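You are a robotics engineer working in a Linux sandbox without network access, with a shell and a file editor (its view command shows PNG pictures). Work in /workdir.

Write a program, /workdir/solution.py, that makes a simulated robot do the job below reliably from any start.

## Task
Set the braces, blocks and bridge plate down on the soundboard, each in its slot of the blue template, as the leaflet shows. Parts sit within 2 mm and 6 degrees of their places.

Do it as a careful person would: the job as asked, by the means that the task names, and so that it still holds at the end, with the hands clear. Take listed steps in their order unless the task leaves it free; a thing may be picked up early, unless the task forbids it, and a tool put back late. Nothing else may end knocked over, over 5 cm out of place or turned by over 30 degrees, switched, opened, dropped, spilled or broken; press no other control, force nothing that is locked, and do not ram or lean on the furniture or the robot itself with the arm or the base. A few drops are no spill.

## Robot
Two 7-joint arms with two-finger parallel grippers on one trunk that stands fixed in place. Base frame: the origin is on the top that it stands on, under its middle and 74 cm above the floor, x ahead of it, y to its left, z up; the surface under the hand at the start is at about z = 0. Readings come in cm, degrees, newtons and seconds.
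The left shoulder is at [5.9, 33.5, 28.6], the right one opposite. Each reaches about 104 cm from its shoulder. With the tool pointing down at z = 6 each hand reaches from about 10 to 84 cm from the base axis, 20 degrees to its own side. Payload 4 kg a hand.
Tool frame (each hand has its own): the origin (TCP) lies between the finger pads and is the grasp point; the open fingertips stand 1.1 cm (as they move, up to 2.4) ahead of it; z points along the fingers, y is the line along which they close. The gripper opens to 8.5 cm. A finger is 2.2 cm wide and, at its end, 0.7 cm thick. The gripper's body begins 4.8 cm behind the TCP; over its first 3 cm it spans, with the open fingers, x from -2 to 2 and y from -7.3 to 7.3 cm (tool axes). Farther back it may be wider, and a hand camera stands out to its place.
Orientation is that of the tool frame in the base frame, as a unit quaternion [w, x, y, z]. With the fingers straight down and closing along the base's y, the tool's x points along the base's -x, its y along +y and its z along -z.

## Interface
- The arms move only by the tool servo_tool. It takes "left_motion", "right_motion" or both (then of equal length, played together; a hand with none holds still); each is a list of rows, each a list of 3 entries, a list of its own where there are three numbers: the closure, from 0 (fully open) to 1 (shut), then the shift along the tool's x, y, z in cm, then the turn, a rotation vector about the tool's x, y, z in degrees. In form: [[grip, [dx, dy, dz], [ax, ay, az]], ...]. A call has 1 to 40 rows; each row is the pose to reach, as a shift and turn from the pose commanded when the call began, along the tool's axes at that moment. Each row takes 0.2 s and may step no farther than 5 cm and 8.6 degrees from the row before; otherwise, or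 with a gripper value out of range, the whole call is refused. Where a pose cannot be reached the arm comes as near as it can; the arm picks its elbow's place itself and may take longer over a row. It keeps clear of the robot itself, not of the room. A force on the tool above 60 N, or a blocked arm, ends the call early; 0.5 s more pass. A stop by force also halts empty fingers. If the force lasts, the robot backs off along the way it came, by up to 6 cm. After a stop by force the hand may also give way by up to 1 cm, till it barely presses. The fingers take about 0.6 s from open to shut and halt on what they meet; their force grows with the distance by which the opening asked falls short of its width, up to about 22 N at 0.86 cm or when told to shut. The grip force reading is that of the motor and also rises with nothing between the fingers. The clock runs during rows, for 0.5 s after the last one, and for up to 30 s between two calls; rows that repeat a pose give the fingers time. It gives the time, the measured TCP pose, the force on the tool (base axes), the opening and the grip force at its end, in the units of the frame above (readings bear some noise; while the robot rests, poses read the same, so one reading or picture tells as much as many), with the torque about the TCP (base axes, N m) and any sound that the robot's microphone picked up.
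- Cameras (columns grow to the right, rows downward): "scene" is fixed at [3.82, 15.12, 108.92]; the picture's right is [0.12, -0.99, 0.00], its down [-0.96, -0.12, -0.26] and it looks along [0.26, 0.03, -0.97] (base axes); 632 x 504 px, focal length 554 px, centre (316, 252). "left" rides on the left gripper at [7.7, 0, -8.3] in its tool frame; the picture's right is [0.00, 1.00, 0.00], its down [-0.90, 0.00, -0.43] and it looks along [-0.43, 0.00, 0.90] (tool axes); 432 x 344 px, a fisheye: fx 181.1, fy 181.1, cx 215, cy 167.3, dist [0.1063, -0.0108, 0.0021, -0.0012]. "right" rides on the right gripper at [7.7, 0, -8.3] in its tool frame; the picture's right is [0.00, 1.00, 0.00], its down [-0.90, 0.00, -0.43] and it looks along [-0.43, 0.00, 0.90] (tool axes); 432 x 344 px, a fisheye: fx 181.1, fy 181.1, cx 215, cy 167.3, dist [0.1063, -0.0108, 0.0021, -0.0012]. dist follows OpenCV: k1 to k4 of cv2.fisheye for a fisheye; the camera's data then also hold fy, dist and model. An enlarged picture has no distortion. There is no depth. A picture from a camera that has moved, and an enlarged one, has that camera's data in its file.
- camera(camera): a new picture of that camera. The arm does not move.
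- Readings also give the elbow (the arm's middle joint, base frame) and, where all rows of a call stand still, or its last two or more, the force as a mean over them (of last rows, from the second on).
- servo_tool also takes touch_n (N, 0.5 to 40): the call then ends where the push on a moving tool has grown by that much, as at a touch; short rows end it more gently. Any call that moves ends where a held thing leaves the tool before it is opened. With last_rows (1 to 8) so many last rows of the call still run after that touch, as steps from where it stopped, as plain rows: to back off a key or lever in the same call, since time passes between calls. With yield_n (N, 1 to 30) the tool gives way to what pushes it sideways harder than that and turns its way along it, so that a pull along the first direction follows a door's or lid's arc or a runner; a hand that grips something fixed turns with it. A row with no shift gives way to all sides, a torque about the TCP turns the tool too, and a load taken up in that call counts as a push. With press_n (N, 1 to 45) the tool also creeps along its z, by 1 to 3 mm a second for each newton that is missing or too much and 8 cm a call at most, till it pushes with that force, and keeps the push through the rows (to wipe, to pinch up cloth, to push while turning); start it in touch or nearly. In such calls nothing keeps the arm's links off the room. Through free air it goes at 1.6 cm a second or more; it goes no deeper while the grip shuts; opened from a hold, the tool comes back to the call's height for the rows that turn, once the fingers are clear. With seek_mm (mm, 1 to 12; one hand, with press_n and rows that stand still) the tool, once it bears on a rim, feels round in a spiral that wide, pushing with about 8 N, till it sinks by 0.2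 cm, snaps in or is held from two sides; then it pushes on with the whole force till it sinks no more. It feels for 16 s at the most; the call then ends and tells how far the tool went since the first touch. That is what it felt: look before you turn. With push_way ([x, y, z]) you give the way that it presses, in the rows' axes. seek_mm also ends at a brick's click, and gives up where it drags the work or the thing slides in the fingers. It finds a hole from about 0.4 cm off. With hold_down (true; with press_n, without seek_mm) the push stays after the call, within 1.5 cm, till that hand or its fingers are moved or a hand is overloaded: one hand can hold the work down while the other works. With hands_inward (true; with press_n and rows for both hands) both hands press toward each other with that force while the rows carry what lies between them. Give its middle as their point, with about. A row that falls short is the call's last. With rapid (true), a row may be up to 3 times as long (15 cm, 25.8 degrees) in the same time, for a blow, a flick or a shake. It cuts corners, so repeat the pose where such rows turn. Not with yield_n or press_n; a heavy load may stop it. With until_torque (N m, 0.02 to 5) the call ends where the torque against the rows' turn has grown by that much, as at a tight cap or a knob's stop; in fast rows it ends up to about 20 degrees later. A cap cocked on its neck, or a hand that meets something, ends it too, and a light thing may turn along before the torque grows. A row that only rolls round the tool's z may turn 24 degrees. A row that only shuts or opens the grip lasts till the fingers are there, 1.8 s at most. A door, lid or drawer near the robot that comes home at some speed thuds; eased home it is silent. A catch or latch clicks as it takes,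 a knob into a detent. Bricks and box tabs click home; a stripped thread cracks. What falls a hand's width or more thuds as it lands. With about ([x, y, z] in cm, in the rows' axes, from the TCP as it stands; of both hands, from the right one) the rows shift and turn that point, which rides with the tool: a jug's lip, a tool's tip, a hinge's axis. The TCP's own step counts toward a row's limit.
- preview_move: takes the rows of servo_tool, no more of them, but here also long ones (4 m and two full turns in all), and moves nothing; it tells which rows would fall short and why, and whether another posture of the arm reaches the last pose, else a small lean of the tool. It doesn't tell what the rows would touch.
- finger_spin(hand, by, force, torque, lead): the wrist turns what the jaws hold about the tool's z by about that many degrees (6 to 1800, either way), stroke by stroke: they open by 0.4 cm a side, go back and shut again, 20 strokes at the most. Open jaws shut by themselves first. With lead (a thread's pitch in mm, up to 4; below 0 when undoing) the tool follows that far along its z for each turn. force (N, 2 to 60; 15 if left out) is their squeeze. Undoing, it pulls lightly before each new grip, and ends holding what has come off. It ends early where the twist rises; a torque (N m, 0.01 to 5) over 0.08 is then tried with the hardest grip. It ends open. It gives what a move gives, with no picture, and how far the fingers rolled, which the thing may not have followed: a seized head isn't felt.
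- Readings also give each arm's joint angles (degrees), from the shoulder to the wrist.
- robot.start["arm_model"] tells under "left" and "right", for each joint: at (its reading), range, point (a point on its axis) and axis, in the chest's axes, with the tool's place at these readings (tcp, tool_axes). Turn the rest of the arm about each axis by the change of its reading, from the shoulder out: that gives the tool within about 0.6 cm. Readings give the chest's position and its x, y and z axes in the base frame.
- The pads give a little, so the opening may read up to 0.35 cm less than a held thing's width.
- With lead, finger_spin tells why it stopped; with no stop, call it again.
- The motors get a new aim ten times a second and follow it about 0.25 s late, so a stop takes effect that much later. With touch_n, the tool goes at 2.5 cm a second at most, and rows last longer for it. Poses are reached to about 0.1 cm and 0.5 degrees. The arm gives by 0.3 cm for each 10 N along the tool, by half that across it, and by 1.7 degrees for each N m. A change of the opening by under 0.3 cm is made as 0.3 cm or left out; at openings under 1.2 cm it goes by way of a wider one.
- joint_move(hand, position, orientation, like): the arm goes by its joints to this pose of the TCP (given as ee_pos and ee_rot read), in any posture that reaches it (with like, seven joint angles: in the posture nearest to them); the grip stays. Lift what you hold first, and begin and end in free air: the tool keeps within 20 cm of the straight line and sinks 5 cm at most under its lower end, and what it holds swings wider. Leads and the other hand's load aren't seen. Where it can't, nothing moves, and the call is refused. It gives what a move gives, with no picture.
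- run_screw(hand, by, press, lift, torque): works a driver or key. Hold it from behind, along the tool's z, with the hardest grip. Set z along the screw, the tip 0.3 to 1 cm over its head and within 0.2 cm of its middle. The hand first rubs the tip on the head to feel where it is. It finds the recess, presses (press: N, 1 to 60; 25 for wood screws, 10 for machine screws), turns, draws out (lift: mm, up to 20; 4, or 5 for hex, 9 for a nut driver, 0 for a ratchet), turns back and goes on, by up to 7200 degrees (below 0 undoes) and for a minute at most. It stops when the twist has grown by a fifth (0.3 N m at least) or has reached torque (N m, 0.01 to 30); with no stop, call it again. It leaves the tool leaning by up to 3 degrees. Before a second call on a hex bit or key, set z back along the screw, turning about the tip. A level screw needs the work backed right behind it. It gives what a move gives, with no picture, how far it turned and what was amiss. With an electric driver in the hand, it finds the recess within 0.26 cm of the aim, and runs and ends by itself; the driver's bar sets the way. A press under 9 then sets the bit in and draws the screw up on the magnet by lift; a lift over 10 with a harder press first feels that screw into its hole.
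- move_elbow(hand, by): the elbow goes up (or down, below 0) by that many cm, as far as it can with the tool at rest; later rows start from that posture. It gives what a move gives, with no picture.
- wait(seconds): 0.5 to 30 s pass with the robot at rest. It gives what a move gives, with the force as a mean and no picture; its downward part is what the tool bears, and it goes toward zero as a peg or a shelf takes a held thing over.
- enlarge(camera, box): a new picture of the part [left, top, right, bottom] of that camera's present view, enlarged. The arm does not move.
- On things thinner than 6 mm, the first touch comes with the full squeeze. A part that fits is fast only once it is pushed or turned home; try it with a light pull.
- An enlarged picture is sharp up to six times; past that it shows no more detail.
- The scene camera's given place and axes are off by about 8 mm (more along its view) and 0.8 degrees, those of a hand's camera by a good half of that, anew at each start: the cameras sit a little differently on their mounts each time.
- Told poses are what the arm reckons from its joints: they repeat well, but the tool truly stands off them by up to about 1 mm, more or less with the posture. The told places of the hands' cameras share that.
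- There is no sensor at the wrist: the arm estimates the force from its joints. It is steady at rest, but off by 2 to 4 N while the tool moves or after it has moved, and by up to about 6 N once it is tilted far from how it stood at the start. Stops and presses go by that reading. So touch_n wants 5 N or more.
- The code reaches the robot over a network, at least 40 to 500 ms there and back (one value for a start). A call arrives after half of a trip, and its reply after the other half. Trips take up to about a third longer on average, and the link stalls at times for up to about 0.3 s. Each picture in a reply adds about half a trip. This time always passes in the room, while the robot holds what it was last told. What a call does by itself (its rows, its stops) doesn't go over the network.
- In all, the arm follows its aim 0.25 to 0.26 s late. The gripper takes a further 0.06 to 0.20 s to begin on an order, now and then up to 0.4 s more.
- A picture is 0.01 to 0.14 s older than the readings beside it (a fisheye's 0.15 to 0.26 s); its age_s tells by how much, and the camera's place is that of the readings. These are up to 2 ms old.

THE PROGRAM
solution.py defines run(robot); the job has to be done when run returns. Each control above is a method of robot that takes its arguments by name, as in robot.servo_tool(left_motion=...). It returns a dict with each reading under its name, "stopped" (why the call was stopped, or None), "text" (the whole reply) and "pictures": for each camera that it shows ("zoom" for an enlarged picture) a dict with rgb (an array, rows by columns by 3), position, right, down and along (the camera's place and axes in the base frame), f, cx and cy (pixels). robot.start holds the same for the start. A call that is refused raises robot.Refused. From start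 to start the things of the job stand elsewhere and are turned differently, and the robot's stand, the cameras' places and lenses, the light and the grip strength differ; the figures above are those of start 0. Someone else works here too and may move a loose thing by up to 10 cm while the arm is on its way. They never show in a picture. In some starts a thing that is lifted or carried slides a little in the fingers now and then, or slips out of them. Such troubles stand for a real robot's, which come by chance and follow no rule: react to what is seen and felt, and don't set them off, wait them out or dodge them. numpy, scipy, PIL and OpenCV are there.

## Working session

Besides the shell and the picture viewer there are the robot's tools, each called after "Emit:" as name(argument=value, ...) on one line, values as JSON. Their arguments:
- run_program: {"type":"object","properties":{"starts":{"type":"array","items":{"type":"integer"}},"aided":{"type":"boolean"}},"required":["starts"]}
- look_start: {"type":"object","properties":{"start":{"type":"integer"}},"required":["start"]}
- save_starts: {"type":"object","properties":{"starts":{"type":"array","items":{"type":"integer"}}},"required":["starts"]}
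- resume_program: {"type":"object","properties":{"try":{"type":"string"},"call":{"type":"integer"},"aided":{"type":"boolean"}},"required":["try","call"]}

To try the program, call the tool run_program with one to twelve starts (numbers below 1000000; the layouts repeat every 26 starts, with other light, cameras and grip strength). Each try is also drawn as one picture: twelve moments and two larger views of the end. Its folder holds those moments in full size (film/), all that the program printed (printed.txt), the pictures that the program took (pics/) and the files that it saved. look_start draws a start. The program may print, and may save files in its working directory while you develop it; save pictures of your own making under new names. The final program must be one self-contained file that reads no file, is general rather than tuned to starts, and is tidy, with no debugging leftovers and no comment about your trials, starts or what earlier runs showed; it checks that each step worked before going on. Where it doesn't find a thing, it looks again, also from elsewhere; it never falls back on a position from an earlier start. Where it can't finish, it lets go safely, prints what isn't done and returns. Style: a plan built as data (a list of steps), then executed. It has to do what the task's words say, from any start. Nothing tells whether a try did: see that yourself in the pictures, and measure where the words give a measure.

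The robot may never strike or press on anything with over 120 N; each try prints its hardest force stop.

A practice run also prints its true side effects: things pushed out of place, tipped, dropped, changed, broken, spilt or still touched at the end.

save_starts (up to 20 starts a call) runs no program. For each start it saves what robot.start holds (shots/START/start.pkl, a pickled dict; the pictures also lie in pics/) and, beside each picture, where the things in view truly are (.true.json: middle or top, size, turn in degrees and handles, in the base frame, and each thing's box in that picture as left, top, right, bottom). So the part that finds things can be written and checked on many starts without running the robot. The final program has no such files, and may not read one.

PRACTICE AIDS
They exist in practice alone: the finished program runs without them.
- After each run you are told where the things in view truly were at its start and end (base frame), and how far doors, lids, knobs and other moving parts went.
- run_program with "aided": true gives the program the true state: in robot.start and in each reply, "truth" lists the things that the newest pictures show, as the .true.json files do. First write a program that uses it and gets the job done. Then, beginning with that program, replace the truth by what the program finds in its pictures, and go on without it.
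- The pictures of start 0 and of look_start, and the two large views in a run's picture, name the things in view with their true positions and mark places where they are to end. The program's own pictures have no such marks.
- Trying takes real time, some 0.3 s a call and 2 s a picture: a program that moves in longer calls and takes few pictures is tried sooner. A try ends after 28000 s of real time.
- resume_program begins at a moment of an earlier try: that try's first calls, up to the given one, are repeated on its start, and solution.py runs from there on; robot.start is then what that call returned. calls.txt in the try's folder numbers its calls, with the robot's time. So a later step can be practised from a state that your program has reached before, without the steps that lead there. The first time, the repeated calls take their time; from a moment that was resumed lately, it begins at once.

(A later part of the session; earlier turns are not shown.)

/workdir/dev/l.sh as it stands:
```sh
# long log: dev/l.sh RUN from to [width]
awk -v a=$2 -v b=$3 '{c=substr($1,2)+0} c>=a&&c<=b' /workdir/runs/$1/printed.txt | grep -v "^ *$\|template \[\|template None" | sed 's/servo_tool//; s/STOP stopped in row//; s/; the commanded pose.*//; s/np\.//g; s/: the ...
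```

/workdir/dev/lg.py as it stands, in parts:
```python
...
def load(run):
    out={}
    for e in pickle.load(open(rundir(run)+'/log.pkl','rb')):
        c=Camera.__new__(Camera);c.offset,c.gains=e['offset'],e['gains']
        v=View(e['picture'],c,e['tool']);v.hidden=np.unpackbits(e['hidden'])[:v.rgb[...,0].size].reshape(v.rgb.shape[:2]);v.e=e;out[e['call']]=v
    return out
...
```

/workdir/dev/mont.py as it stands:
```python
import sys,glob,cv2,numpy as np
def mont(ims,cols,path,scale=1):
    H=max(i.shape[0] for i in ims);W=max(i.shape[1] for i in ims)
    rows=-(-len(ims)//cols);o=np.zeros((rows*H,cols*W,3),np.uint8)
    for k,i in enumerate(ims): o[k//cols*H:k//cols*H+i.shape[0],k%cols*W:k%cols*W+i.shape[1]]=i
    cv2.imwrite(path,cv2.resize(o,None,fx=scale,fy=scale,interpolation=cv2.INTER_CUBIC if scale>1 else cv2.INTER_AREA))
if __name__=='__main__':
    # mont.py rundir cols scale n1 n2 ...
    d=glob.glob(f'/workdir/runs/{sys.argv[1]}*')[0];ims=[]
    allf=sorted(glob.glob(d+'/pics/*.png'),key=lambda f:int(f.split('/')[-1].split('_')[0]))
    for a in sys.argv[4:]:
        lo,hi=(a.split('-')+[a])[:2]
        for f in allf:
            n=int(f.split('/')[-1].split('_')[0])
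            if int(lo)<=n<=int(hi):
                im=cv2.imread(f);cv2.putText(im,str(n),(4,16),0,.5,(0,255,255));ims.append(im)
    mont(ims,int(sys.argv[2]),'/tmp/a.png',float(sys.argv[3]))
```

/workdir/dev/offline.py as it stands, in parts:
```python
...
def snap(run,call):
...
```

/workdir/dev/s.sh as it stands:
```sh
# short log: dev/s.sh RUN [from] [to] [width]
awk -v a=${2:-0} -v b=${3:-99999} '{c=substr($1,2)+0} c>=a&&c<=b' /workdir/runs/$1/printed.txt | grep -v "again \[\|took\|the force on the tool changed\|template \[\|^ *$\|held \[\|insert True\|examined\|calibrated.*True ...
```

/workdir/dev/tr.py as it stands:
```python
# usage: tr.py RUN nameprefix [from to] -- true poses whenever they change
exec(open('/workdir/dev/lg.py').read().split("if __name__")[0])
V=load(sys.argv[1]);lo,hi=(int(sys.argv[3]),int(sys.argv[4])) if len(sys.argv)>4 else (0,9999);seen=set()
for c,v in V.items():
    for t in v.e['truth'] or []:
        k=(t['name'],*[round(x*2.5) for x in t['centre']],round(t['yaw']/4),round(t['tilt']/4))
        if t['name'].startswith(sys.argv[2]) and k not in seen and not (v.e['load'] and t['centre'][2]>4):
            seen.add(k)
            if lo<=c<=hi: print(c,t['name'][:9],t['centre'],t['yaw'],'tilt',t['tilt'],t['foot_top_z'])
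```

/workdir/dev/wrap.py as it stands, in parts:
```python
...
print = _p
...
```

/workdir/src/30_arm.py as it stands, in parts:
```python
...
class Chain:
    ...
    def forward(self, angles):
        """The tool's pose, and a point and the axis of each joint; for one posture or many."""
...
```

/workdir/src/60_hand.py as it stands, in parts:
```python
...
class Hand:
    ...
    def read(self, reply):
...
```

```bash
cd /workdir; grep -c CRASH runs/033*/printed.txt; echo; sh dev/s.sh 033_start17 | grep -v "overview\|seated" | head -50; echo; sh dev/s.sh 033_start19 | grep -v "overview\|seated" | head -60
```

```text
runs/033_start17/printed.txt:0
runs/033_start18/printed.txt:0
runs/033_start19/printed.txt:0
runs/033_start21/printed.txt:1

[71 62s] BENCH DROP bridge plate [41.66 21.52  9.5 ]
[73 63s] Trouble: the bridge plate slipped out of the fingers.
[76 65s]    discovered long tone bar FALLEN1 [42.04 23.62  0.  ] 1.7 0.89
[78 66s]    discovered bridge plate [40.38 26.42  0.  ] 176.3 0.68
[82 70s] Trouble: there is no room for the fingers at the transverse bar.
[96 76s]    grip missed: 0.00 for 0.90
[97 77s] Trouble: the fingers missed the transverse bar.
[102 79s] Trouble: there is no room for the fingers at the bridge plate.
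[120 95s] set down tail block [56. 36.  0.] 0.0
[131 113s]    discovered transverse bar FALLEN1 [43.61 28.53  0.  ] 177.9 0.96
[142 119s] set down wide cross brace [44. 42.  0.] 0.0
[148 133s] Trouble: there is no way to take the bridge plate.
[148 139s] Trouble: there is no way to take the bridge plate.
[148 145s] Trouble: there is no way to take the bridge plate.
[148 151s] Trouble: there is no way to take the bridge plate.
[148 157s] Trouble: there is no way to take the bridge plate.
[148 163s] Trouble: there is no way to take the bridge plate.
[148 169s] Trouble: there is no way to take the bridge plate.
[148 174s] Trouble: there is no way to take the bridge plate.
[150 183s] Not done: bridge plate, short brace, short brace, short brace, short brace, short brace, short brace, wide cross b
[150 183s] end

[57 51s]     joint_move {'hand': 'left'} STOP stopped (left hand): the held thing left the tool
[57 51s] Trouble: the bridge plate slipped out of the fingers.
[60 53s]    discovered bridge plate [42.5  28.67  0.  ] 165.9 0.87
[81 64s] REFUSED joint_move it found no way there; nothing moved left [ 17.55  27.95  -6.61 115.65  43.77  34.03  19.79] from
[84 67s] BENCH DROP bridge plate [50.18 25.84 11.98]
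[86 68s] Trouble: the bridge plate slipped out of the fingers.
[89 70s]    discovered bridge plate [49.28 27.94  0.  ] 153.0 0.87
[89 71s]    discovered wide cross brace FALLEN1 [36.41 25.31  0.  ] -3.8 0.93
[103 76s]    grip missed: 0.00 for 2.40
[104 77s] Trouble: the fingers missed the bridge plate.
[108 79s]    discovered bridge plate [49.18 27.78  0.  ] 153.2 0.84
[123 86s]    grip missed: 0.00 for 2.40
[124 87s] Trouble: the fingers missed the bridge plate.
[128 89s]    discovered bridge plate [49.14 27.67  0.  ] 153.6 0.84
[145 99s]    grip missed: 0.00 for 2.40
[146 99s] Trouble: the fingers missed the bridge plate.
[150 102s]    discovered bridge plate [49.18 27.53  0.  ] 153.1 0.86
[165 108s]    grip missed: 0.00 for 2.40
[166 109s] Trouble: the fingers missed the bridge plate.
[170 111s]    discovered bridge plate [49.15 27.58  0.  ] 153.0 0.88
[170 113s] rub left [49.15 27.58  3.23] [0.  1.8 0. ]
[177 121s] Trouble: the bridge plate had to be dragged clear.
[180 122s]    discovered bridge plate [49.01 29.17  0.42] 153.9 0.84
[194 130s]    grip missed: 0.00 for 2.40
[195 131s] Trouble: the fingers missed the bridge plate.
[199 133s]    discovered bridge plate [49.09 29.4   0.  ] 154.6 0.84
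[215 140s]    grip missed: 1.00 for 2.40
[216 141s] Trouble: the fingers missed the bridge plate.
[220 143s]    discovered bridge plate [49.26 29.29  0.  ] 154.0 0.85
[236 151s]    grip missed: 0.00 for 2.40
[237 151s] Trouble: the fingers missed the bridge plate.
[241 154s]    discovered bridge plate [49.16 29.24  0.  ] 155.0 0.83
[257 161s]    grip missed: 0.00 for 2.40
[258 162s] Trouble: the fingers missed the bridge plate.
[262 164s]    discovered bridge plate [49.12 29.24  0.  ] 154.7 0.84
[262 166s] rub left [49.12 29.24  3.23] [1. 0. 0.]
[268 171s] Trouble: the bridge plate had to be dragged clear.
[271 172s]    discovered bridge plate [49.98 29.23  0.  ] 154.8 0.83
[278 179s]    discovered short brace [41.05 31.94  0.  ] 101.1 0.82
[291 185s]    grip missed: 0.00 for 2.40
[292 185s] Trouble: the fingers missed the bridge plate.
[296 187s]    discovered bridge plate [50.14 29.09  0.  ] 155.1 0.86
[310 194s]    grip missed: 0.00 for 2.40
[311 194s] Trouble: the fingers missed the bridge plate.
[314 197s] Not done: bridge plate, short brace, short brace, short brace, short brace, short brace, short brace, wide cross b
[314 197s] end
```

```bash
cd /workdir; sh dev/l.sh 033_start19 40 170 150 | grep -v "template" | head -70; python3 dev/tr.py 033_start19 bridge; python3 dev/tr.py 033_start19 plate; sed -n 95,106p runs/033_start19/calls.txt | cut -c1-250
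```

```text
[40 43s] take bridge plate [42.8 32.4  0.8] 11.7 left cost 0.0 lean [-0.  0.] x 0.0 open 3.8
[42 44s]    gauge [array([42.79, 32.36])]
[42 44s]    again [-0.8 -0.8  0. ] mm [0.   0.   0.57] deg
[46 46s]    gauge [array([42.79, 32.36])]
[46 46s]    again [-0.1  0.1  0. ] mm [ 0.    0.   -0.21] deg
[56 51s]    took w=2.40
[57 51s]     joint_move {'hand': 'left'} STOP stopped (left hand): the held thing left the tool
[57 51s]    near [43.76 27.39  9.58]
[57 51s] Trouble: the bridge plate slipped out of the fingers.
[57 51s] STEP 0 bridge plate 13
[60 53s]    discovered bridge plate [42.5  28.67  0.  ] 165.9 0.87
[62 54s]    examined [43.76 27.39] 13 [23.8]
[65 56s] take bridge plate [42.51 28.67  0.  ] 165.7 left cost 3.0 lean [-22.   0.] x -1.2 open 3.1
[67 57s]    gauge [array([42.79, 32.36])]
[67 57s]    again [0.6 0.4 0. ] mm [ 0.    0.   -0.49] deg
[71 59s]    gauge [array([42.79, 32.36])]
[71 60s]    again [-0.1 -0.3  0. ] mm [0.   0.   0.06] deg
[81 64s]    took w=2.40
[81 64s] REFUSED joint_move it found no way there; nothing moved left [ 17.55  27.95  -6.61 115.65  43.77  34.03  19.79] from [  3.6  21.2   0.8 137.6
[84 67s] BENCH DROP bridge plate [50.18 25.84 11.98]
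[86 68s]    near [48.47 22.22 11.98]
[86 68s] Trouble: the bridge plate slipped out of the fingers.
[86 68s] STEP 0 bridge plate 12
[89 70s]    discovered bridge plate [49.28 27.94  0.  ] 153.0 0.87
[89 71s]    discovered wide cross brace FALLEN1 [36.41 25.31  0.  ] -3.8 0.93
[89 71s]    examined [45.79 25.  ] 14 []
[91 71s] take bridge plate [49.28 27.94  0.  ] 153.0 left cost 0.0 lean [0. 0.] x -0.0 open 3.4
[93 72s]    gauge [array([42.79, 32.36])]
[93 72s]    again [-0.1 -0.   0. ] mm [ 0.    0.   -0.23] deg
[97 74s]    gauge [array([42.79, 32.36])]
[97 74s]    again [-0.1  0.1  0. ] mm [ 0.    0.   -0.16] deg
[103 76s]    grip missed: 0.00 for 2.40
[104 77s]    near [49.3  27.93  0.25]
[104 77s] Trouble: the fingers missed the bridge plate.
[105 77s] STEP 0 bridge plate 13
[108 79s]    discovered bridge plate [49.18 27.78  0.  ] 153.2 0.84
[108 79s]    examined [49.3  27.93] 14 []
[110 80s] take bridge plate [49.18 27.78  0.  ] 153.2 left cost 0.0 lean [0. 0.] x -0.0 open 3.1
[112 81s]    gauge [array([42.79, 32.36])]
[112 81s]    again [0.3 0.1 0. ] mm [ 0.    0.   -0.22] deg
[116 83s]    gauge [array([42.79, 32.36])]
[116 83s]    again [ 0.2 -0.2  0. ] mm [ 0.    0.   -0.07] deg
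[123 86s]    grip missed: 0.00 for 2.40
[124 87s]    near [49.15 27.8   0.25]
[124 87s] Trouble: the fingers missed the bridge plate.
[125 87s] STEP 0 bridge plate 13
[128 89s]    discovered bridge plate [49.14 27.67  0.  ] 153.6 0.84
[128 89s]    examined [49.15 27.8 ] 14 []
[131 92s] take bridge plate [49.14 27.67  0.  ] 153.6 left cost 0.0 lean [-0.  0.] x 0.0 open 3.1
[133 93s]    gauge [array([42.79, 32.36])]
[133 93s]    again [-1.4 -0.4  0. ] mm [ 0.   0.  -0.6] deg
[137 95s]    gauge [array([42.79, 32.36])]
[137 95s]    again [-0.6 -0.3  0. ] mm [ 0.    0.   -0.08] deg
[145 99s]    grip missed: 0.00 for 2.40
[146 99s]    near [49.34 27.64  0.25]
[146 99s] Trouble: the fingers missed the bridge plate.
[147 100s] STEP 0 bridge plate 13
[150 102s]    discovered bridge plate [49.18 27.53  0.  ] 153.1 0.86
[150 102s]    examined [49.34 27.64] 14 []
[152 103s] take bridge plate [49.18 27.53  0.  ] 153.1 left cost 0.8 lean [-0.  0.] x -1.5 open 3.1
[154 103s]    gauge [array([42.79, 32.36])]
[154 103s]    again [-0.  -0.7  0. ] mm [ 0.    0.   -0.36] deg
[158 105s]    gauge [array([42.79, 32.36])]
[158 105s]    again [-0.  -0.2  0. ] mm [0.   0.   0.04] deg
[165 108s]    grip missed: 0.00 for 2.40
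[166 109s]    near [49.23 27.61  0.25]
[166 109s] Trouble: the fingers missed the bridge plate.
[167 109s] STEP 0 bridge plate 13
[170 111s]    discovered bridge plate [49.15 27.58  0.  ] 153.0 0.88
[170 111s]    examined [49.23 27.61] 14 []
7 bridge pl [43.0, 32.3, 1.1] -78.0 tilt 0 [0.8, 1.3]
60 bridge pl [42.8, 28.6, 0.3] 75.0 tilt 180 [0.0, 0.5]
89 bridge pl [49.6, 27.9, 0.3] 62.0 tilt 180 [0.0, 0.5]
108 bridge pl [49.4, 27.7, 0.3] 63.0 tilt 180 [0.0, 0.5]
128 bridge pl [49.3, 27.6, 0.3] 63.0 tilt 180 [0.0, 0.5]
180 bridge pl [49.3, 29.2, 0.3] 63.0 tilt 180 [0.0, 0.5]
199 bridge pl [49.4, 29.4, 0.3] 64.0 tilt 180 [0.0, 0.5]
220 bridge pl [49.5, 29.3, 0.3] 64.0 tilt 180 [0.0, 0.5]
271 bridge pl [50.3, 29.2, 0.3] 64.0 tilt 180 [0.0, 0.5]
7 plate res [43.0, 32.3, 0.4] -78.0 tilt 0 [0.0, 0.8]
95 170.9 s servo_tool
96 171.9 s wait
97 172.0 s enlarge
98 173.0 s servo_tool
99 174.6 s servo_tool
100 175.4 s servo_tool
101 176.4 s servo_tool
102 177.9 s servo_tool
103 178.9 s servo_tool
104 180.5 s servo_tool
105 182.1 s servo_tool
106 183.9 s joint_move
```

```bash
cd /workdir; python3 dev/lg.py 033_start19 3 1 46 67 71 93 97 108; ls runs/033_start19/ runs/033_start19/film; python3 - <<'EOF'
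import pickle,numpy as np
A=pickle.load(open('/workdir/runs/033_start19/ang.pkl','rb'))
for a in A:
    if 97<=a[0]<=105: print(a[0],a[1],a[2]['left_joint angles'],a[2]['stopped'])
EOF
```

```text
runs/033_start19/:
ang.pkl
calls.txt
film
film.png
log.pkl
pics
printed.txt
snaps.pkl
solution.py

runs/033_start19/film:
00_0s.png
01_25s.png
02_51s.png
03_82s.png
04_108s.png
05_137s.png
06_163s.png
07_204s.png
08_253s.png
09_314s.png
10_391s.png
11_472s.png
97 enlarge None None
98 servo_tool [5.7, 37.6, -1.2, 107.9, 1.4, 34.4, 19.6] None
99 servo_tool [5.8, 40.8, -1.1, 108.5, 1.5, 30.7, 19.5] None
100 servo_tool [5.8, 40.8, -1.1, 108.5, 1.5, 30.6, 19.5] None
101 servo_tool [5.8, 40.7, -1.1, 108.5, 1.5, 30.6, 19.4] None
102 servo_tool [5.8, 40.6, -1.1, 108.6, 1.5, 30.6, 19.4] None
103 servo_tool [5.7, 40.6, -1.2, 108.3, 1.5, 31.1, 19.6] None
104 servo_tool [5.5, 40.6, -1.3, 108.2, 1.4, 31.3, 19.7] None
105 servo_tool [5.2, 33.2, -1.8, 105.9, 1.3, 40.9, 19.8] None
```

View /tmp/a.png

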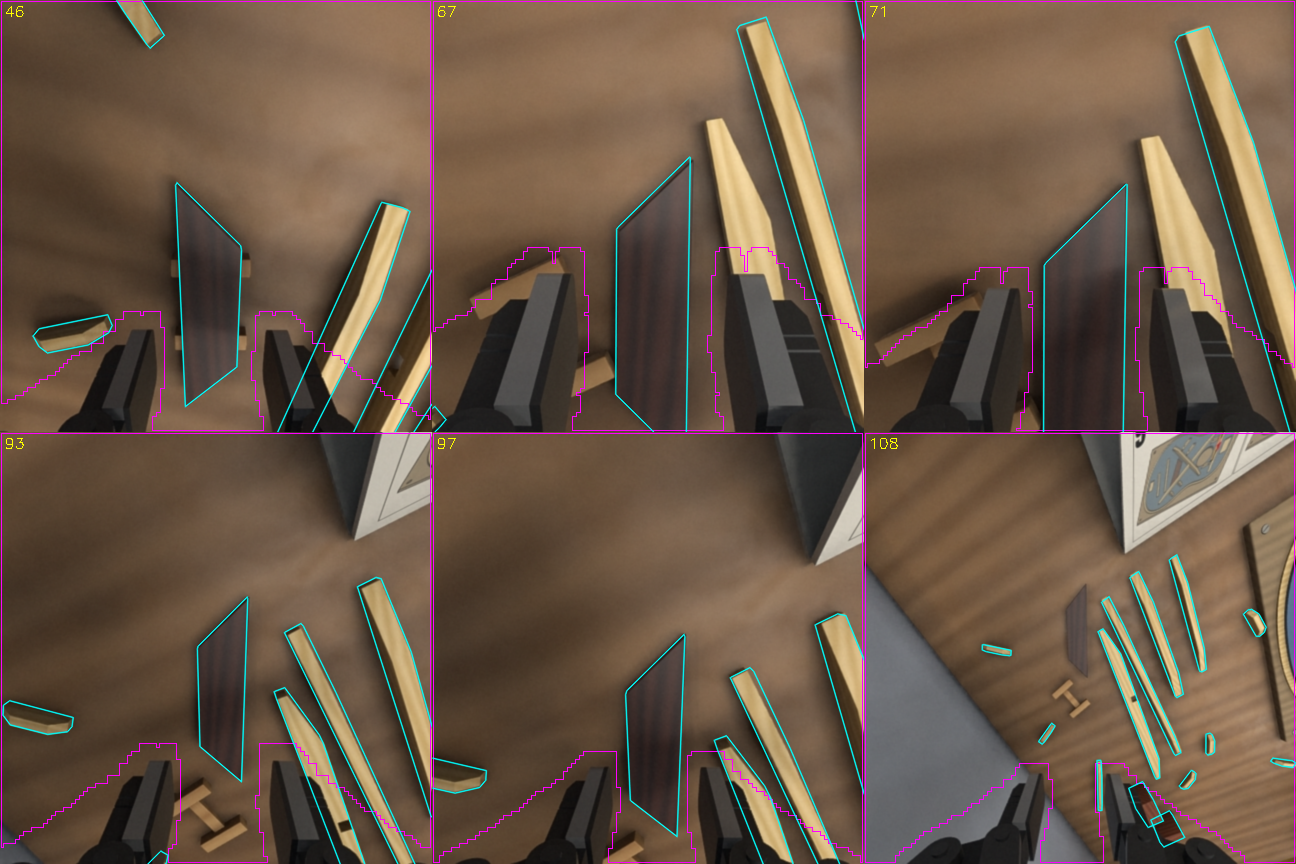

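```bash
cd /workdir; for d in runs/02[5-9]* runs/03*; do echo -n "${d#runs/} "; grep -A14 "take bridge plate" $d/printed.txt | grep "take bridge\|insert\|missed:" | sed 's/.*take bridge plate/T/; s/cost.*lean//; s/.*insert \(True\|False\).*dz/dz/; s/.*grip missed/MISS/; s/open.*//; s/ \[[-0-9. ]*\]$//' | head -4 | tr '\n' ' ' | cut -c1-170; echo; done
```

```text
025_start15 T [38.12 41.93  0.8 ] -0.5 left  [-0.  0.] x 0.0  dz -1.2 

025_start2 T [22.21 66.91  0.8 ] 9.7 left  [-22.   0.] x 0.3  dz -0.8 

025_start3 T [40.47 32.74  0.8 ] -3.6 left  [-0.  0.] x 0.0  dz -0.9 

025_start7 T [43.16 32.63  0.8 ] 5.6 left  [-0.  0.] x 0.0  dz -0.9 

026_start10 T [40.91 33.51  0.8 ] -9.6 left  [-0.  0.] x 0.0  dz -1.8 

026_start11 T [42.7  32.47  0.8 ] 6.2 left  [-0.  0.] x 0.0  dz -0.4 

026_start12 T [41.85 31.89  0.8 ] 5.8 left  [-0.  0.] x 0.0  dz -0.7 

026_start13 T [50.49 34.5   0.8 ] -24.3 left  [-0.  0.] x 0.0  dz -1.2 

026_start14 T [45.78 42.16  0.8 ] -4.3 left  [-0.  0.] x 0.0  dz -1.2 

026_start16 T [39.79 31.94  0.8 ] -10.5 left  [-0.  0.] x 0.0  dz -0.7 

027_start13 
028_start10 
029_start16 
030_start16 
031_start17 T [39.74 42.22  0.8 ] 0.2 left  [-0.  0.] x 0.0  T [39.73 41.75  0.8 ] 18.2 left  [-0.  0.] x 0.0  T [36.64  9.81  1.85] -2.2 left  [0. 0.] x -0.0  T [17.  6.  0.] 90.0 l

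031_start18 T [39.4  31.47  0.8 ] 13.5 left  [-0.  0.] x 0.0  T [41.36 10.22  0.  ] 3.6 left  [12. -0.] x 1.4  T [41.49 11.09  0.  ] 3.5 left  [0. 0.] x -0.0  dz -0.8 

031_start19 T [42.75 32.32  0.8 ] 11.8 left  [-0.  0.] x 0.0  MISS: 0.00 for 2.40 T [42.93 31.94  0.  ] 12.1 left  [-0.  0.] x 0.0  MISS: 3.20 for 2.40 

031_start20 T [36.37 34.84  0.8 ] 0.1 left  [-0.  0.] x 0.0  dz -1.3 

032_start17 T [39.74 42.23  0.8 ] -0.2 left  [-0.  0.] x 0.0  T [42.23 24.33  0.  ] 174.5 left  [0. 0.] x -0.0  dz -1.3 

032_start18 T [39.35 31.42  0.8 ] 12.6 left  [-0.  0.] x 0.0  T [41.97  4.91  1.85] 5.4 left  [0. 0.] x -0.0  T [38.36  0.13  1.85] 7.8 left  [0. 0.] x -0.0  T [17. -3.  0.] 90.0 lef

032_start19 T [42.73 32.35  0.8 ] 11.4 left  [-0.  0.] x 0.0  dz -2.6 

032_start21 T [38.56 42.81  0.8 ] -3.8 left  [-0.  0.] x 0.0  dz -1.0 

033_start17 T [39.6  42.21  0.8 ] -0.0 left  [-0.  0.] x 0.0  T [40.12 26.64  0.8 ] 175.5 left  [0. 0.] x -0.0  

033_start18 T [39.41 31.46  0.8 ] 12.6 left  [-0.  0.] x 0.0  T [41.06 11.05  0.  ] 3.0 left  [0. 0.] x -0.0  dz -0.7 

033_start19 T [42.8 32.4  0.8] 11.7 left  [-0.  0.] x 0.0  T [42.51 28.67  0.  ] 165.7 left  [-22.   0.] x -1.2  T [49.28 27.94  0.  ] 153.0 left  [0. 0.] x -0.0  MISS: 0.00 for 2.40

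033_start21 T [38.65 42.8   0.8 ] -3.2 left  [-0.  0.] x 0.0  dz -1.2 
```

```bash
cd /workdir; for d in runs/026* runs/03[123]*; do echo -n "${d#runs/} "; awk '/\] take /{h=($0~/ left /)?"L":"R"; s=($0~/take short brace/)?1:0} /insert True/{ if(s){for(i=1;i<=NF;i++) if($i=="dz") printf "%s%s ", h, $(i+1)}}' $d/printed.txt; echo; done; grep calibrated runs/033_start19/printed.txt;  sh dev/l.sh 032_start19 40 80 150 | head -30
```

```text
026_start10 L-0.4 L-0.3 L0.1 L-0.6 R0.2 L-0.2 
026_start11 L-0.2 L-0.2 L-0.2 L1.3 L-0.2 R-0.4 
026_start12 L-0.1 L0.1 L-0.0 L-0.2 R-0.0 L0.2 
026_start13 L0.2 L-0.0 L0.4 L0.1 L-0.0 L-0.3 
026_start14 L-0.4 L-0.0 R-0.2 L0.2 L0.1 L0.1 
026_start16 L0.9 L0.8 L0.2 L1.4 L1.3 
031_start17 L-1.9 R-0.2 L-1.0 L-2.0 
031_start18 L0.1 L-0.0 R0.2 L0.1 
031_start19 
031_start20 L0.1 L-0.2 L0.1 L0.1 L0.2 L-0.3 
032_start17 R-0.4 L-1.5 L-0.1 L-0.7 L-1.7 L-1.4 
032_start18 R-0.0 R-0.0 R-0.0 L0.2 R0.3 L0.1 
032_start19 L-1.4 L-0.7 L-0.9 R0.1 L-0.1 R0.2 
032_start21 L0.2 L-0.1 L-0.1 L-0.0 L1.4 L0.1 
033_start17 
033_start18 L0.3 R0.3 L0.4 R0.1 L0.3 R0.1 
033_start19 
033_start21 L0.2 R0.1 L1.5 L-0.1 L0.2 R-0.1 
[16 18s] calibrated right True [-0.16 -0.27  0.27] [-0.03  0.16 -0.26] [ 35.79 -11.19   1.85] -90.2 3
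[31 34s] calibrated left True [0.12 0.04 0.46] [-0.5   0.4  -0.42] [ 35.58 -11.11   1.85] -90.0 5
[40 36s] take bridge plate [42.73 32.35  0.8 ] 11.4 left cost 0.0 lean [-0.  0.] x 0.0 open 3.8
[42 37s]    gauge [array([42.8 , 32.35])]
[42 37s]    again [ 0.1 -0.3  0. ] mm [0.   0.   0.95] deg
[46 38s]    gauge [array([42.8 , 32.35])]
[46 38s]    again [-0.7  0.2  0. ] mm [ 0.    0.   -0.36] deg
[56 44s]    took w=2.40
[60 47s]    held [ 0.9 -0.3  0. ] mm [-0.   -0.    0.34] deg
[66 50s]    insert True [0.4 0.3 2.6] mm [-0.12 -0.34 -0.  ] deg dz -2.6 [-0.4 -2.3  2. ]
[71 52s]    seated? [True_]
[74 53s]    seated? [None]
[74 53s] STEP 1 short brace 13
[77 59s] take short brace [17.02  7.79  0.  ] 51.5 left cost 0.0 lean [-0.  0.] x 0.0 open 2.0
[79 60s]    again [ 3.2 -0.4  0. ] mm [0.   0.   1.15] deg
```

```bash
cd /workdir; sh dev/l.sh 033_start17 73 148 150 | grep -v "template\|again" | head -50; python3 dev/tr.py 033_start17 bridge;python3 dev/tr.py 033_start17 trans; python3 dev/tr.py 033_start17 long; python3 dev/lg.py 033_start17 4 0.75 76-148
```

```text
[73 63s]    near [41.34 19.83  9.55]
[73 63s] Trouble: the bridge plate slipped out of the fingers.
[73 63s] STEP 0 bridge plate 13
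[76 65s]    discovered long tone bar FALLEN1 [42.04 23.62  0.  ] 1.7 0.89
[78 66s]    discovered bridge plate [40.38 26.42  0.  ] 176.3 0.68
[78 66s]    examined [44.6  25.74] 14 []
[80 68s] take transverse bar [43.51 27.21  0.  ] 176.5 left cost 0.0 lean [0. 0.] x -0.0 open 2.3
[82 69s]    gauge [array([40.38, 26.42])]
[82 70s] Trouble: there is no room for the fingers at the transverse bar.
[82 70s] STEP 0 bridge plate 14
[84 71s] take transverse bar [43.6  27.26  0.5 ] 176.1 left cost 1.5 lean [0. 0.] x -3.0 open 2.3
[86 72s]    gauge [array([40.38, 26.42])]
[96 76s]    grip missed: 0.00 for 0.90
[97 77s]    near [43.73 27.15  2.15]
[97 77s] Trouble: the fingers missed the transverse bar.
[98 77s] STEP 0 bridge plate 13
[100 78s] take bridge plate [40.12 26.64  0.8 ] 175.5 left cost 0.0 lean [0. 0.] x -0.0 open 3.8
[102 79s]    gauge []
[102 79s] Trouble: there is no room for the fingers at the bridge plate.
[102 79s] STEP 0 bridge plate 13
[104 85s] take tail block [43.33 19.73  0.  ] 158.0 left cost 0.0 lean [0. 0.] x -0.0 open 2.8
[106 86s]    gauge []
[110 88s]    gauge []
[120 95s]    took w=1.40
[120 95s] set down tail block [56. 36.  0.] 0.0
[124 102s]      {'touch_n': 5}  10 (left hand)
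[129 112s] take wide cross brace [37.08 32.54  0.  ] 175.1 left cost 0.0 lean [0. 0.] x -0.0 open 2.3
[131 113s]    gauge []
[131 113s]    discovered transverse bar FALLEN1 [43.61 28.53  0.  ] 177.9 0.96
[135 116s]    gauge []
[142 119s]    took w=0.68
[142 119s] set down wide cross brace [44. 42.  0.] 0.0
[146 126s]      {'touch_n': 5}  7 (left hand)
[148 133s] Trouble: there is no way to take the bridge plate.
[148 133s] STEP 0 bridge plate 14
[148 139s] Trouble: there is no way to take the bridge plate.
[148 139s] STEP 0 bridge plate 14
[148 145s] Trouble: there is no way to take the bridge plate.
[148 145s] STEP 0 bridge plate 14
[148 151s] Trouble: there is no way to take the bridge plate.
[148 151s] STEP 0 bridge plate 14
[148 157s] Trouble: there is no way to take the bridge plate.
[148 157s] STEP 0 bridge plate 14
[148 163s] Trouble: there is no way to take the bridge plate.
[148 163s] STEP 0 bridge plate 14
[148 169s] Trouble: there is no way to take the bridge plate.
[148 169s] STEP 0 bridge plate 14
[148 174s] Trouble: there is no way to take the bridge plate.
[148 174s] STEP 0 bridge plate 14
8 bridge pl [39.7, 42.3, 1.1] -90.0 tilt 0 [0.8, 1.3]
76 bridge pl [40.7, 26.2, 1.1] -93.0 tilt 53 [0.0, 2.2]
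102 bridge pl [40.7, 26.1, 0.3] -92.0 tilt 0 [0.0, 0.5]
8 transvers [43.6, 27.2, 0.9] -2.0 tilt 0 [0.0, 1.7]
76 transvers [43.6, 27.3, 0.9] -3.0 tilt 0 [0.0, 1.7]
102 transvers [43.6, 28.7, 0.5] -2.0 tilt 90 [0.0, 0.9]
8 long tone [42.1, 24.1, 0.7] 2.0 tilt 0 [0.0, 1.4]
76 long tone [42.1, 23.8, 0.3] 2.0 tilt 90 [0.0, 0.6]
```

View /tmp/a.png

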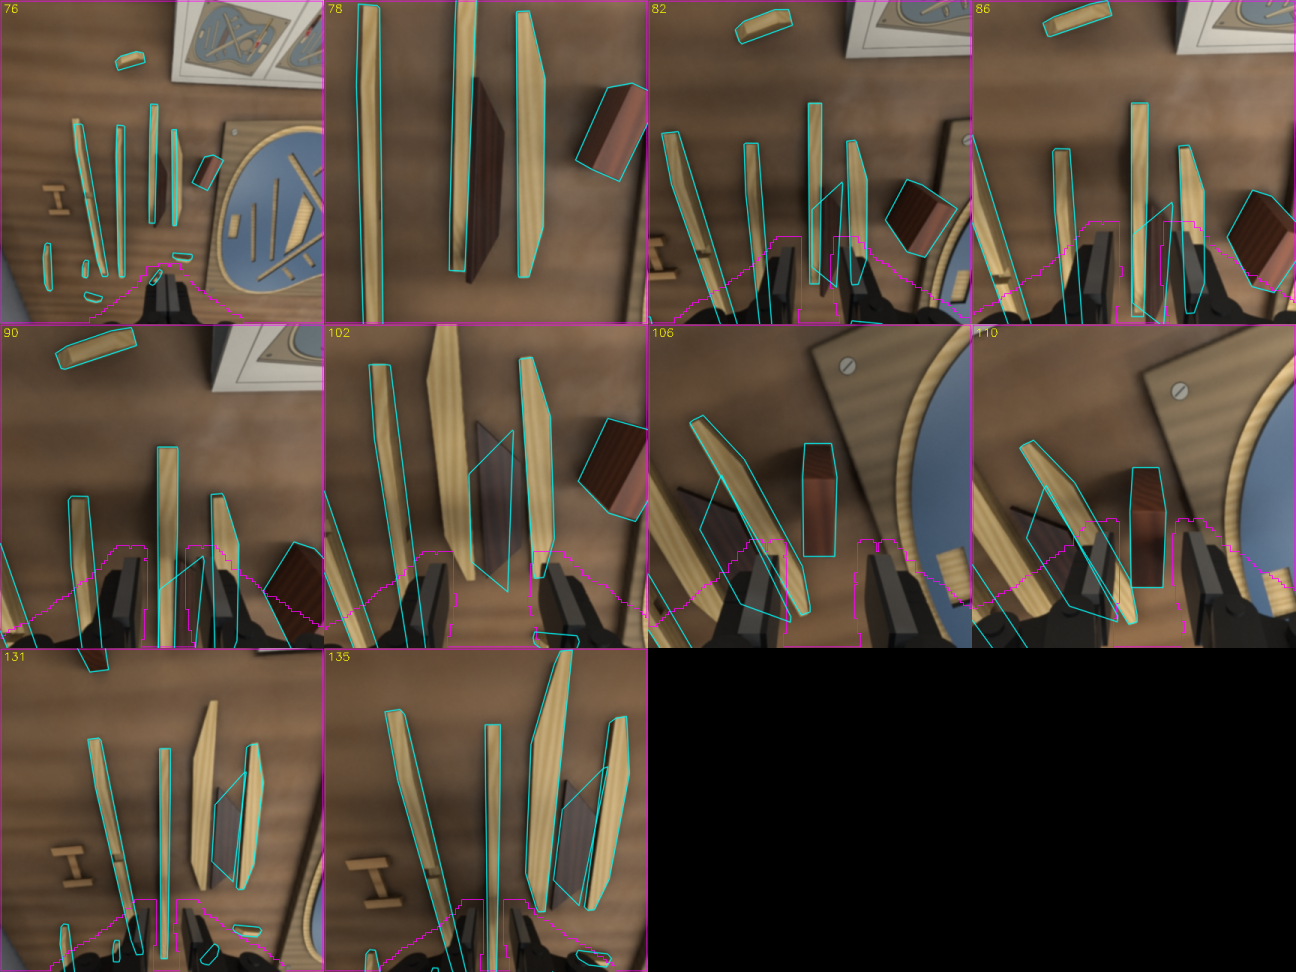

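```bash
cd /workdir; grep -A22 CRASH runs/033_start21/printed.txt | cut -c1-160 | tail -22; sh dev/s.sh 033_start21 | grep -v "overview\|seated" | awk '{c=substr($1,2)+0} c>700' | head -150
```

```text
    hand = self.face(spot, sorted(offsets, key=crowding)[:7])
  File "solution.py", line 1639, in face
    if self.travel(hand, angles):
       ~~~~~~~~~~~^^^^^^^^^^^^^^
  File "solution.py", line 1602, in travel
    stops = self.room.route(hand, hand.angles, angles, hand.riding, other.angles)
  File "solution.py", line 1110, in route
    needed = min(1.0, self.gap_in_travel(hand, [start, goal], *setting)) - 0.25
                      ~~~~~~~~~~~~~~~~~~^^^^^^^^^^^^^^^^^^^^^^^^^^^^^^^
  File "solution.py", line 1102, in gap_in_travel
    return min(self.gap_to_furniture(spheres), lowest(spheres) - TRAVEL_FLOOR,
               ~~~~~~~~~~~~~~~~~~~~~^^^^^^^^^
  File "solution.py", line 1067, in gap_to_furniture
    return min(self.walls.gaps(spheres).min() - 0.8, gaps_to_spheres(spheres, self.fixed).min() - 0.5)
                                                     ~~~~~~~~~~~~~~~^^^^^^^^^^^^^^^^^^^^^
  File "solution.py", line 1022, in gaps_to_spheres
    return (cdist(spheres[:, :3], others[:, :3]) - others[:, 3]).min(axis=1) - spheres[:, 3]
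            ~~~~~^^^^^^^^^^^^^^^^^^^^^^^^^^^^^^^
    return cdist_fn(XA, XB, out=out, **kwargs)
  File "solution.py", line 2332, in _alarm
    def _alarm(*a): raise KeyboardInterrupt('WATCHDOG')
[780 572s]    discovered short brace [41.56  7.8   1.85] -81.0 0.94
[1128 892s]     joint_move {'hand': 'left'} STOP stopped (left hand): the force on the tool passed its limit at 60 N (the rea
[1128 892s] Trouble: the left arm was stopped: stopped (left hand): the force on the tool passed its limit at 60 N (the readi
[1179 927s]    discovered short tone bar [39.14 20.89  0.77] 99.5 0.76
[1204 944s]    discovered transverse bar [40.04 18.22  1.38] 95.3 0.74
[1215 953s]    discovered short tone bar [38.51 21.27  0.73] 102.2 0.77
[1229 963s] stir [39.94 25.18  0.8 ] False
[1253 980s] stir [38.67 20.11  0.8 ] False
[1256 984s] stir [44.57 18.22  0.8 ] False
[1263 990s] stir [40.83 14.49  2.35] False
[1273 1000s] stir [35.72 14.44  2.35] False
[1308 1030s] stir [41.86  7.76  2.35] False
[1308 1030s] stir [57.73 34.2   0.8 ] False
[1372 1089s] stir [63.06 34.7   0.8 ] False
[1378 1094s] stir [61.07 39.98  0.8 ] False
[1464 1175s] stir [68.93 35.76  0.8 ] False
[1485 1199s] stir [69.26 41.81  0.8 ] False
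[1570 1284s] stir [73.69 37.57  0.8 ] False
[1573 1290s] stir [9.7  5.79 0.8 ] False
[1596 1314s] stir [67.27 52.23  0.8 ] False
[1630 1349s] REFUSED joint_move it found no way there; nothing moved left [-50.02 -30.64  34.91 125.87  22.06 100.12  -5.05] 
[1632 1350s] REFUSED joint_move it found no way there; nothing moved left [-50.02 -30.64  34.91 125.87  22.06 100.12  -5.05] 
[1632 1350s] REFUSED joint_move it found no way there; nothing moved left [-49.71 -29.64  27.52 128.38  17.5   94.53  -6.28] 
[1632 1350s] REFUSED joint_move it found no way there; nothing moved left [-49.71 -29.64  27.52 128.38  17.5   94.53  -6.28] 
[1632 1351s] REFUSED joint_move it found no way there; nothing moved left [-32.96 -38.81  35.14 128.38  20.3   95.88  12.53] 
[1632 1351s] REFUSED joint_move it found no way there; nothing moved left [-46.93 -33.71  32.72 127.99  19.45  94.79   1.86] 
[1632 1352s] REFUSED joint_move it found no way there; nothing moved left [-41.96 -37.57  41.91 131.71  21.94  99.5   -1.59] 
[1632 1352s] REFUSED joint_move it found no way there; nothing moved left [-51.43 -33.09  36.1  129.66  20.27  96.6   -5.2 ] 
[1641 1362s] REFUSED joint_move it found no way there; nothing moved left [-56.15 -30.32  -2.25 133.52  25.96  93.    -7.89] 
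[1644 1364s] REFUSED joint_move it found no way there; nothing moved left [-56.15 -30.32  -2.25 133.52  25.96  93.    -7.89] 
[1686 1404s] stir [ 23.19 -10.49   2.35] False
[1710 1432s] REFUSED joint_move it found no way there; nothing moved right [ 84.59 -11.02 -23.85  57.99   7.55  49.91 -47.11]
[1713 1433s] REFUSED joint_move it found no way there; nothing moved right [ 84.59 -11.02 -23.85  57.99   7.55  49.91 -47.11]
[1720 1441s] stir [ 57.86 -11.62   0.8 ] False
[1720 1442s] stir [12.59 -6.13  0.8 ] False
[1752 1479s]    discovered transverse bar [ 27.75 -43.35   0.  ] 86.4 0.74
[1754 1481s]    discovered long tone bar [ 26.1  -44.54   0.  ] 87.8 0.78
[1768 1503s] stir [ 39.41 -23.71   0.8 ] False
[1768 1504s] stir [ 5.54 -6.23  0.8 ] False
[1768 1505s] stir [ 62.85 -14.01   0.8 ] False
[1768 1506s] stir [ 44.42 -23.72   0.8 ] False
[1768 1506s] stir [ 29.41 -23.68   0.8 ] False
[1768 1509s] stir [ 24.37 -23.81   0.8 ] False
[1775 1519s]     joint_move {'hand': 'right'} STOP stopped (right hand): the force on the tool passed its limit at 60 N (the 
[1775 1519s] Trouble: the right arm was stopped: stopped (right hand): the force on the tool passed its limit at 60 N (the re
[1782 1526s]    discovered short tone bar [39.48 20.6   0.79] 99.3 0.82
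[1787 1530s]    discovered short tone bar [39.26 20.48  0.93] 100.0 0.76
[1799 1539s]    discovered short tone bar [39.27 20.87  0.77] 100.0 0.74
[1880 1618s] stir [37.08 11.82  2.35] False
[1888 1627s] stir [41.88 14.65  2.35] False
[1888 1627s] stir [37.84 18.    0.8 ] False
[1934 1670s] stir [43.5   6.7   2.35] False
[1968 1699s] stir [37.58 23.5   0.8 ] False
[1968 1700s] stir [48.06  8.75  2.35] False
[1980 1711s] stir [42.61 23.4   0.8 ] False
[2095 1822s] stir [54.01 22.18  0.8 ] False
[2167 1897s] REFUSED joint_move it found no way there; nothing moved right [ 97.47  30.72  12.34  82.82   0.59  54.4  170.49]
[2168 1897s] REFUSED joint_move it found no way there; nothing moved right [ 97.47  30.72  12.34  82.82   0.59  54.4  170.49]
[2171 1900s] CRASH 46, in examine
[2171 1900s] end
```

```bash
cd /workdir; grep "60 N" runs/033_start21/printed.txt | cut -c1-420; sh dev/l.sh 033_start21 1085 1135 150 | grep -v "template\|again" | head -30; python3 - <<'EOF'
exec(open('/workdir/dev/offline.py').read())
A=pickle.load(open('/workdir/runs/033_start21/ang.pkl','rb'))
job,step=snap('033_start21',1128)
H={h.name:h for h in job.hands}
for a in A:
    if 1124<=a[0]<=1130 or 1772<=a[0]<=1777:
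        print(a[0],a[1],a[4],np.array(a[3] or 0),'L',np.array(a[2]['left_joint angles'] or 0),'R',np.array(a[2]['right_joint angles'] or 0))
        if a[4]: print('     tool',H[a[4]].chain.forward(np.array(a[2][a[4]+'_joint angles']))[0][:3,3], 'elbow',np.array(a[2][a[4]+'_elbow']))
print(job.room.walls.sides, job.room.walls.leaflet[::6])
EOF
```

```text
[1128 892s]     joint_move {'hand': 'left'} STOP stopped (left hand): the force on the tool passed its limit at 60 N (the readings are from
[1128 892s] Trouble: the left arm was stopped: stopped (left hand): the force on the tool passed its limit at 60 N (the readings are from after the stop); the commanded pose is now the measured one.
[1775 1519s]     joint_move {'hand': 'right'} STOP stopped (right hand): the force on the tool passed its limit at 60 N (the readings are fro
[1775 1519s] Trouble: the right arm was stopped: stopped (right hand): the force on the tool passed its limit at 60 N (the readings are from after the stop); the commanded pose is now the measured one.
[1087 852s]    examined [-16.87  19.8 ] 8 [23.8]
[1101 863s]    examined [-13.38 -28.44] 8 [23.8]
[1105 868s]    examined [-15.68  11.36] 8 [23.8]
[1117 878s]    examined [-15.65  32.24] 8 [23.8]
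[1120 881s]    examined [-21.39  25.65] 8 [23.8]
[1120 881s]    examined [ 23.21 -25.52] 8 [23.8]
[1128 892s]     joint_move {'hand': 'left'} STOP stopped (left hand): the force on the tool passed its limit at 60 N (the readings are from
[1128 892s] Trouble: the left arm was stopped: stopped (left hand): the force on the tool passed its limit at 60 N (the readings are from after the st
[1134 896s]    overview ?+++++?+
1124 joint_move left [ -2.9  -1.5 -51.9 116.8  17.9 106.1 -21.3] L [ -2.7  -1.3 -51.8 116.8  18.  106.2 -21.7] R [  0.2 -19.8   0.1  74.8   0.   90.2   0.1]
     tool [16.8 33.6 35.4] elbow [ 4.5 33.7 70.6]
1125 joint_move left [-37.4 -19.3 -47.4  99.3  26.1  87.9 -51.6] L [-36.8 -18.8 -47.1  99.2  26.4  88.1 -52. ] R [  0.2 -19.8   0.1  74.8   0.   90.2   0.1]
     tool [31.1 38.5 46.6] elbow [-5.7 25.2 68.3]
1126 joint_move left [-72.2 -37.2 -42.9  81.8  34.1  69.6 -81.6] L [-67.5 -34.1 -45.5  81.3  40.6  73.4 -86.3] R [  0.2 -19.8   0.1  74.8   0.   90.2   0.1]
     tool [29.9 46.1 74.2] elbow [-3.8 11.2 63.2]
1127 joint_move left [-106.9  -55.2  -38.5   64.2   42.2   51.3 -111.5] L [ -90.   -34.4  -76.1   63.6   92.9   81.3 -125.8] R [  0.2 -19.8   0.1  74.8   0.   90.2   0.1]
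     tool [28.6 29.1 98. ] elbow [ 5.   8.7 62.9]
1128 joint_move left [-117.3  -24.7  -40.4   71.1   64.9   76.5 -133.8] L [-112.   -30.6  -46.5   70.9   70.2   77.1 -133.9] R [  0.2 -19.8   0.1  74.8   0.   90.3   0.1]
     tool [ 7.7 52.6 91.1] elbow [13.5 12.5 64.6]
1129 joint_move left [-84.  -49.8 -56.   94.3  55.9  68.8 -80.1] L [-74.7 -36.7 -68.1  94.3  71.3  86.4 -89.5] R [  0.2 -19.8   0.1  74.8   0.   90.3   0.1]
     tool [27.3 40.5 75.1] elbow [-1.7  8.5 62. ]
1130 joint_move left [-27.5 -20.2 -45.4 100.3  47.5  75.9 -52. ] L [-27.7 -20.3 -45.6 100.5  47.6  75.7 -51.9] R [  0.2 -19.8   0.1  74.8   0.   90.3   0.1]
     tool [38.2 39.7 56.3] elbow [-7.6 26.7 67.9]
1772 joint_move right [-131.   -22.5  -50.1   30.9  -63.7   30.5  -53.8] L [  0.3 -20.    0.2  75.    0.1  89.9   0.2] R [-131.2  -22.6  -49.5   30.8  -64.9   30.9  -53.5]
     tool [ 48.7 -38.8 114.5] elbow [ 16.4 -20.   67.2]
1773 joint_move right [-147.   -28.8  -16.5   30.4  -87.4   34.2  -53.6] L [  0.3 -20.    0.2  75.    0.1  89.9   0.2] R [-144.7  -28.4  -19.7   30.6  -82.4   32.5  -53.6]
     tool [ 39.5 -41.2 119.3] elbow [ 22.1 -20.9  65.5]
1774 joint_move right [-163.   -35.    17.2   30.  -111.    38.   -53.3] L [  0.3 -20.    0.2  75.    0.1  89.9   0.2] R [-160.4  -35.2   13.    29.5 -105.    36.3  -53.1]
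     tool [ 39.8 -33.7 120.7] elbow [ 28.6 -24.4  63. ]
1775 joint_move right [-161.2  -15.1   18.7   55.8  -67.4   43.   -73.3] L [  0.3 -20.    0.2  75.1   0.1  89.9   0.2] R [-158.6  -35.8   10.8   38.3  -97.2   36.1  -51.4]
     tool [ 30.8 -35.8 121. ] elbow [ 28.6 -23.5  62.8]
1776 joint_move right [-119.3  -28.7    7.3   40.7  -82.9   41.   -19.4] L [  0.3 -20.    0.2  75.    0.1  89.9   0.2] R [-116.4  -28.6    5.6   40.4  -78.7   39.5  -19.5]
     tool [ 21.5 -36.8 119.7] elbow [ 14.4 -14.8  65.6]
1777 joint_move right [-79.9 -21.5   3.7  43.  -68.6  46.   12.5] L [  0.3 -20.    0.2  75.    0.1  89.9   0.2] R [-77.1 -21.7   3.1  43.2 -65.1  44.5  11.8]
     tool [ 26.  -42.3 114.5] elbow [  2.  -18.   67.7]
[(array([ 1., -0.,  0.]), np.float64(74.45175389658417)), (array([0., 1., 0.]), np.float64(54.07513098383135)), (array([-0., -1., -0.]), np.float64(49.46628098610431))] [[ 54.  -62. ]
 [ 54.  -56. ]
 [ 54.5 -50. ]
 [ 54.5 -44. ]
 [ 54.5 -38. ]
 [ 54.5 -32. ]
 [ 54.5 -26. ]
 [ 71.5 -20. ]
 [ 64.5 -14. ]
 [ 54.   -8. ]
 [ 54.   -2. ]
 [ 54.    4. ]
 [ 54.   10. ]
 [ 54.   16. ]
 [ 54.5  22. ]
 [ 54.5  28. ]
 [ 74.   34. ]
 [ 74.5  40. ]
 [ 74.5  46. ]]
```

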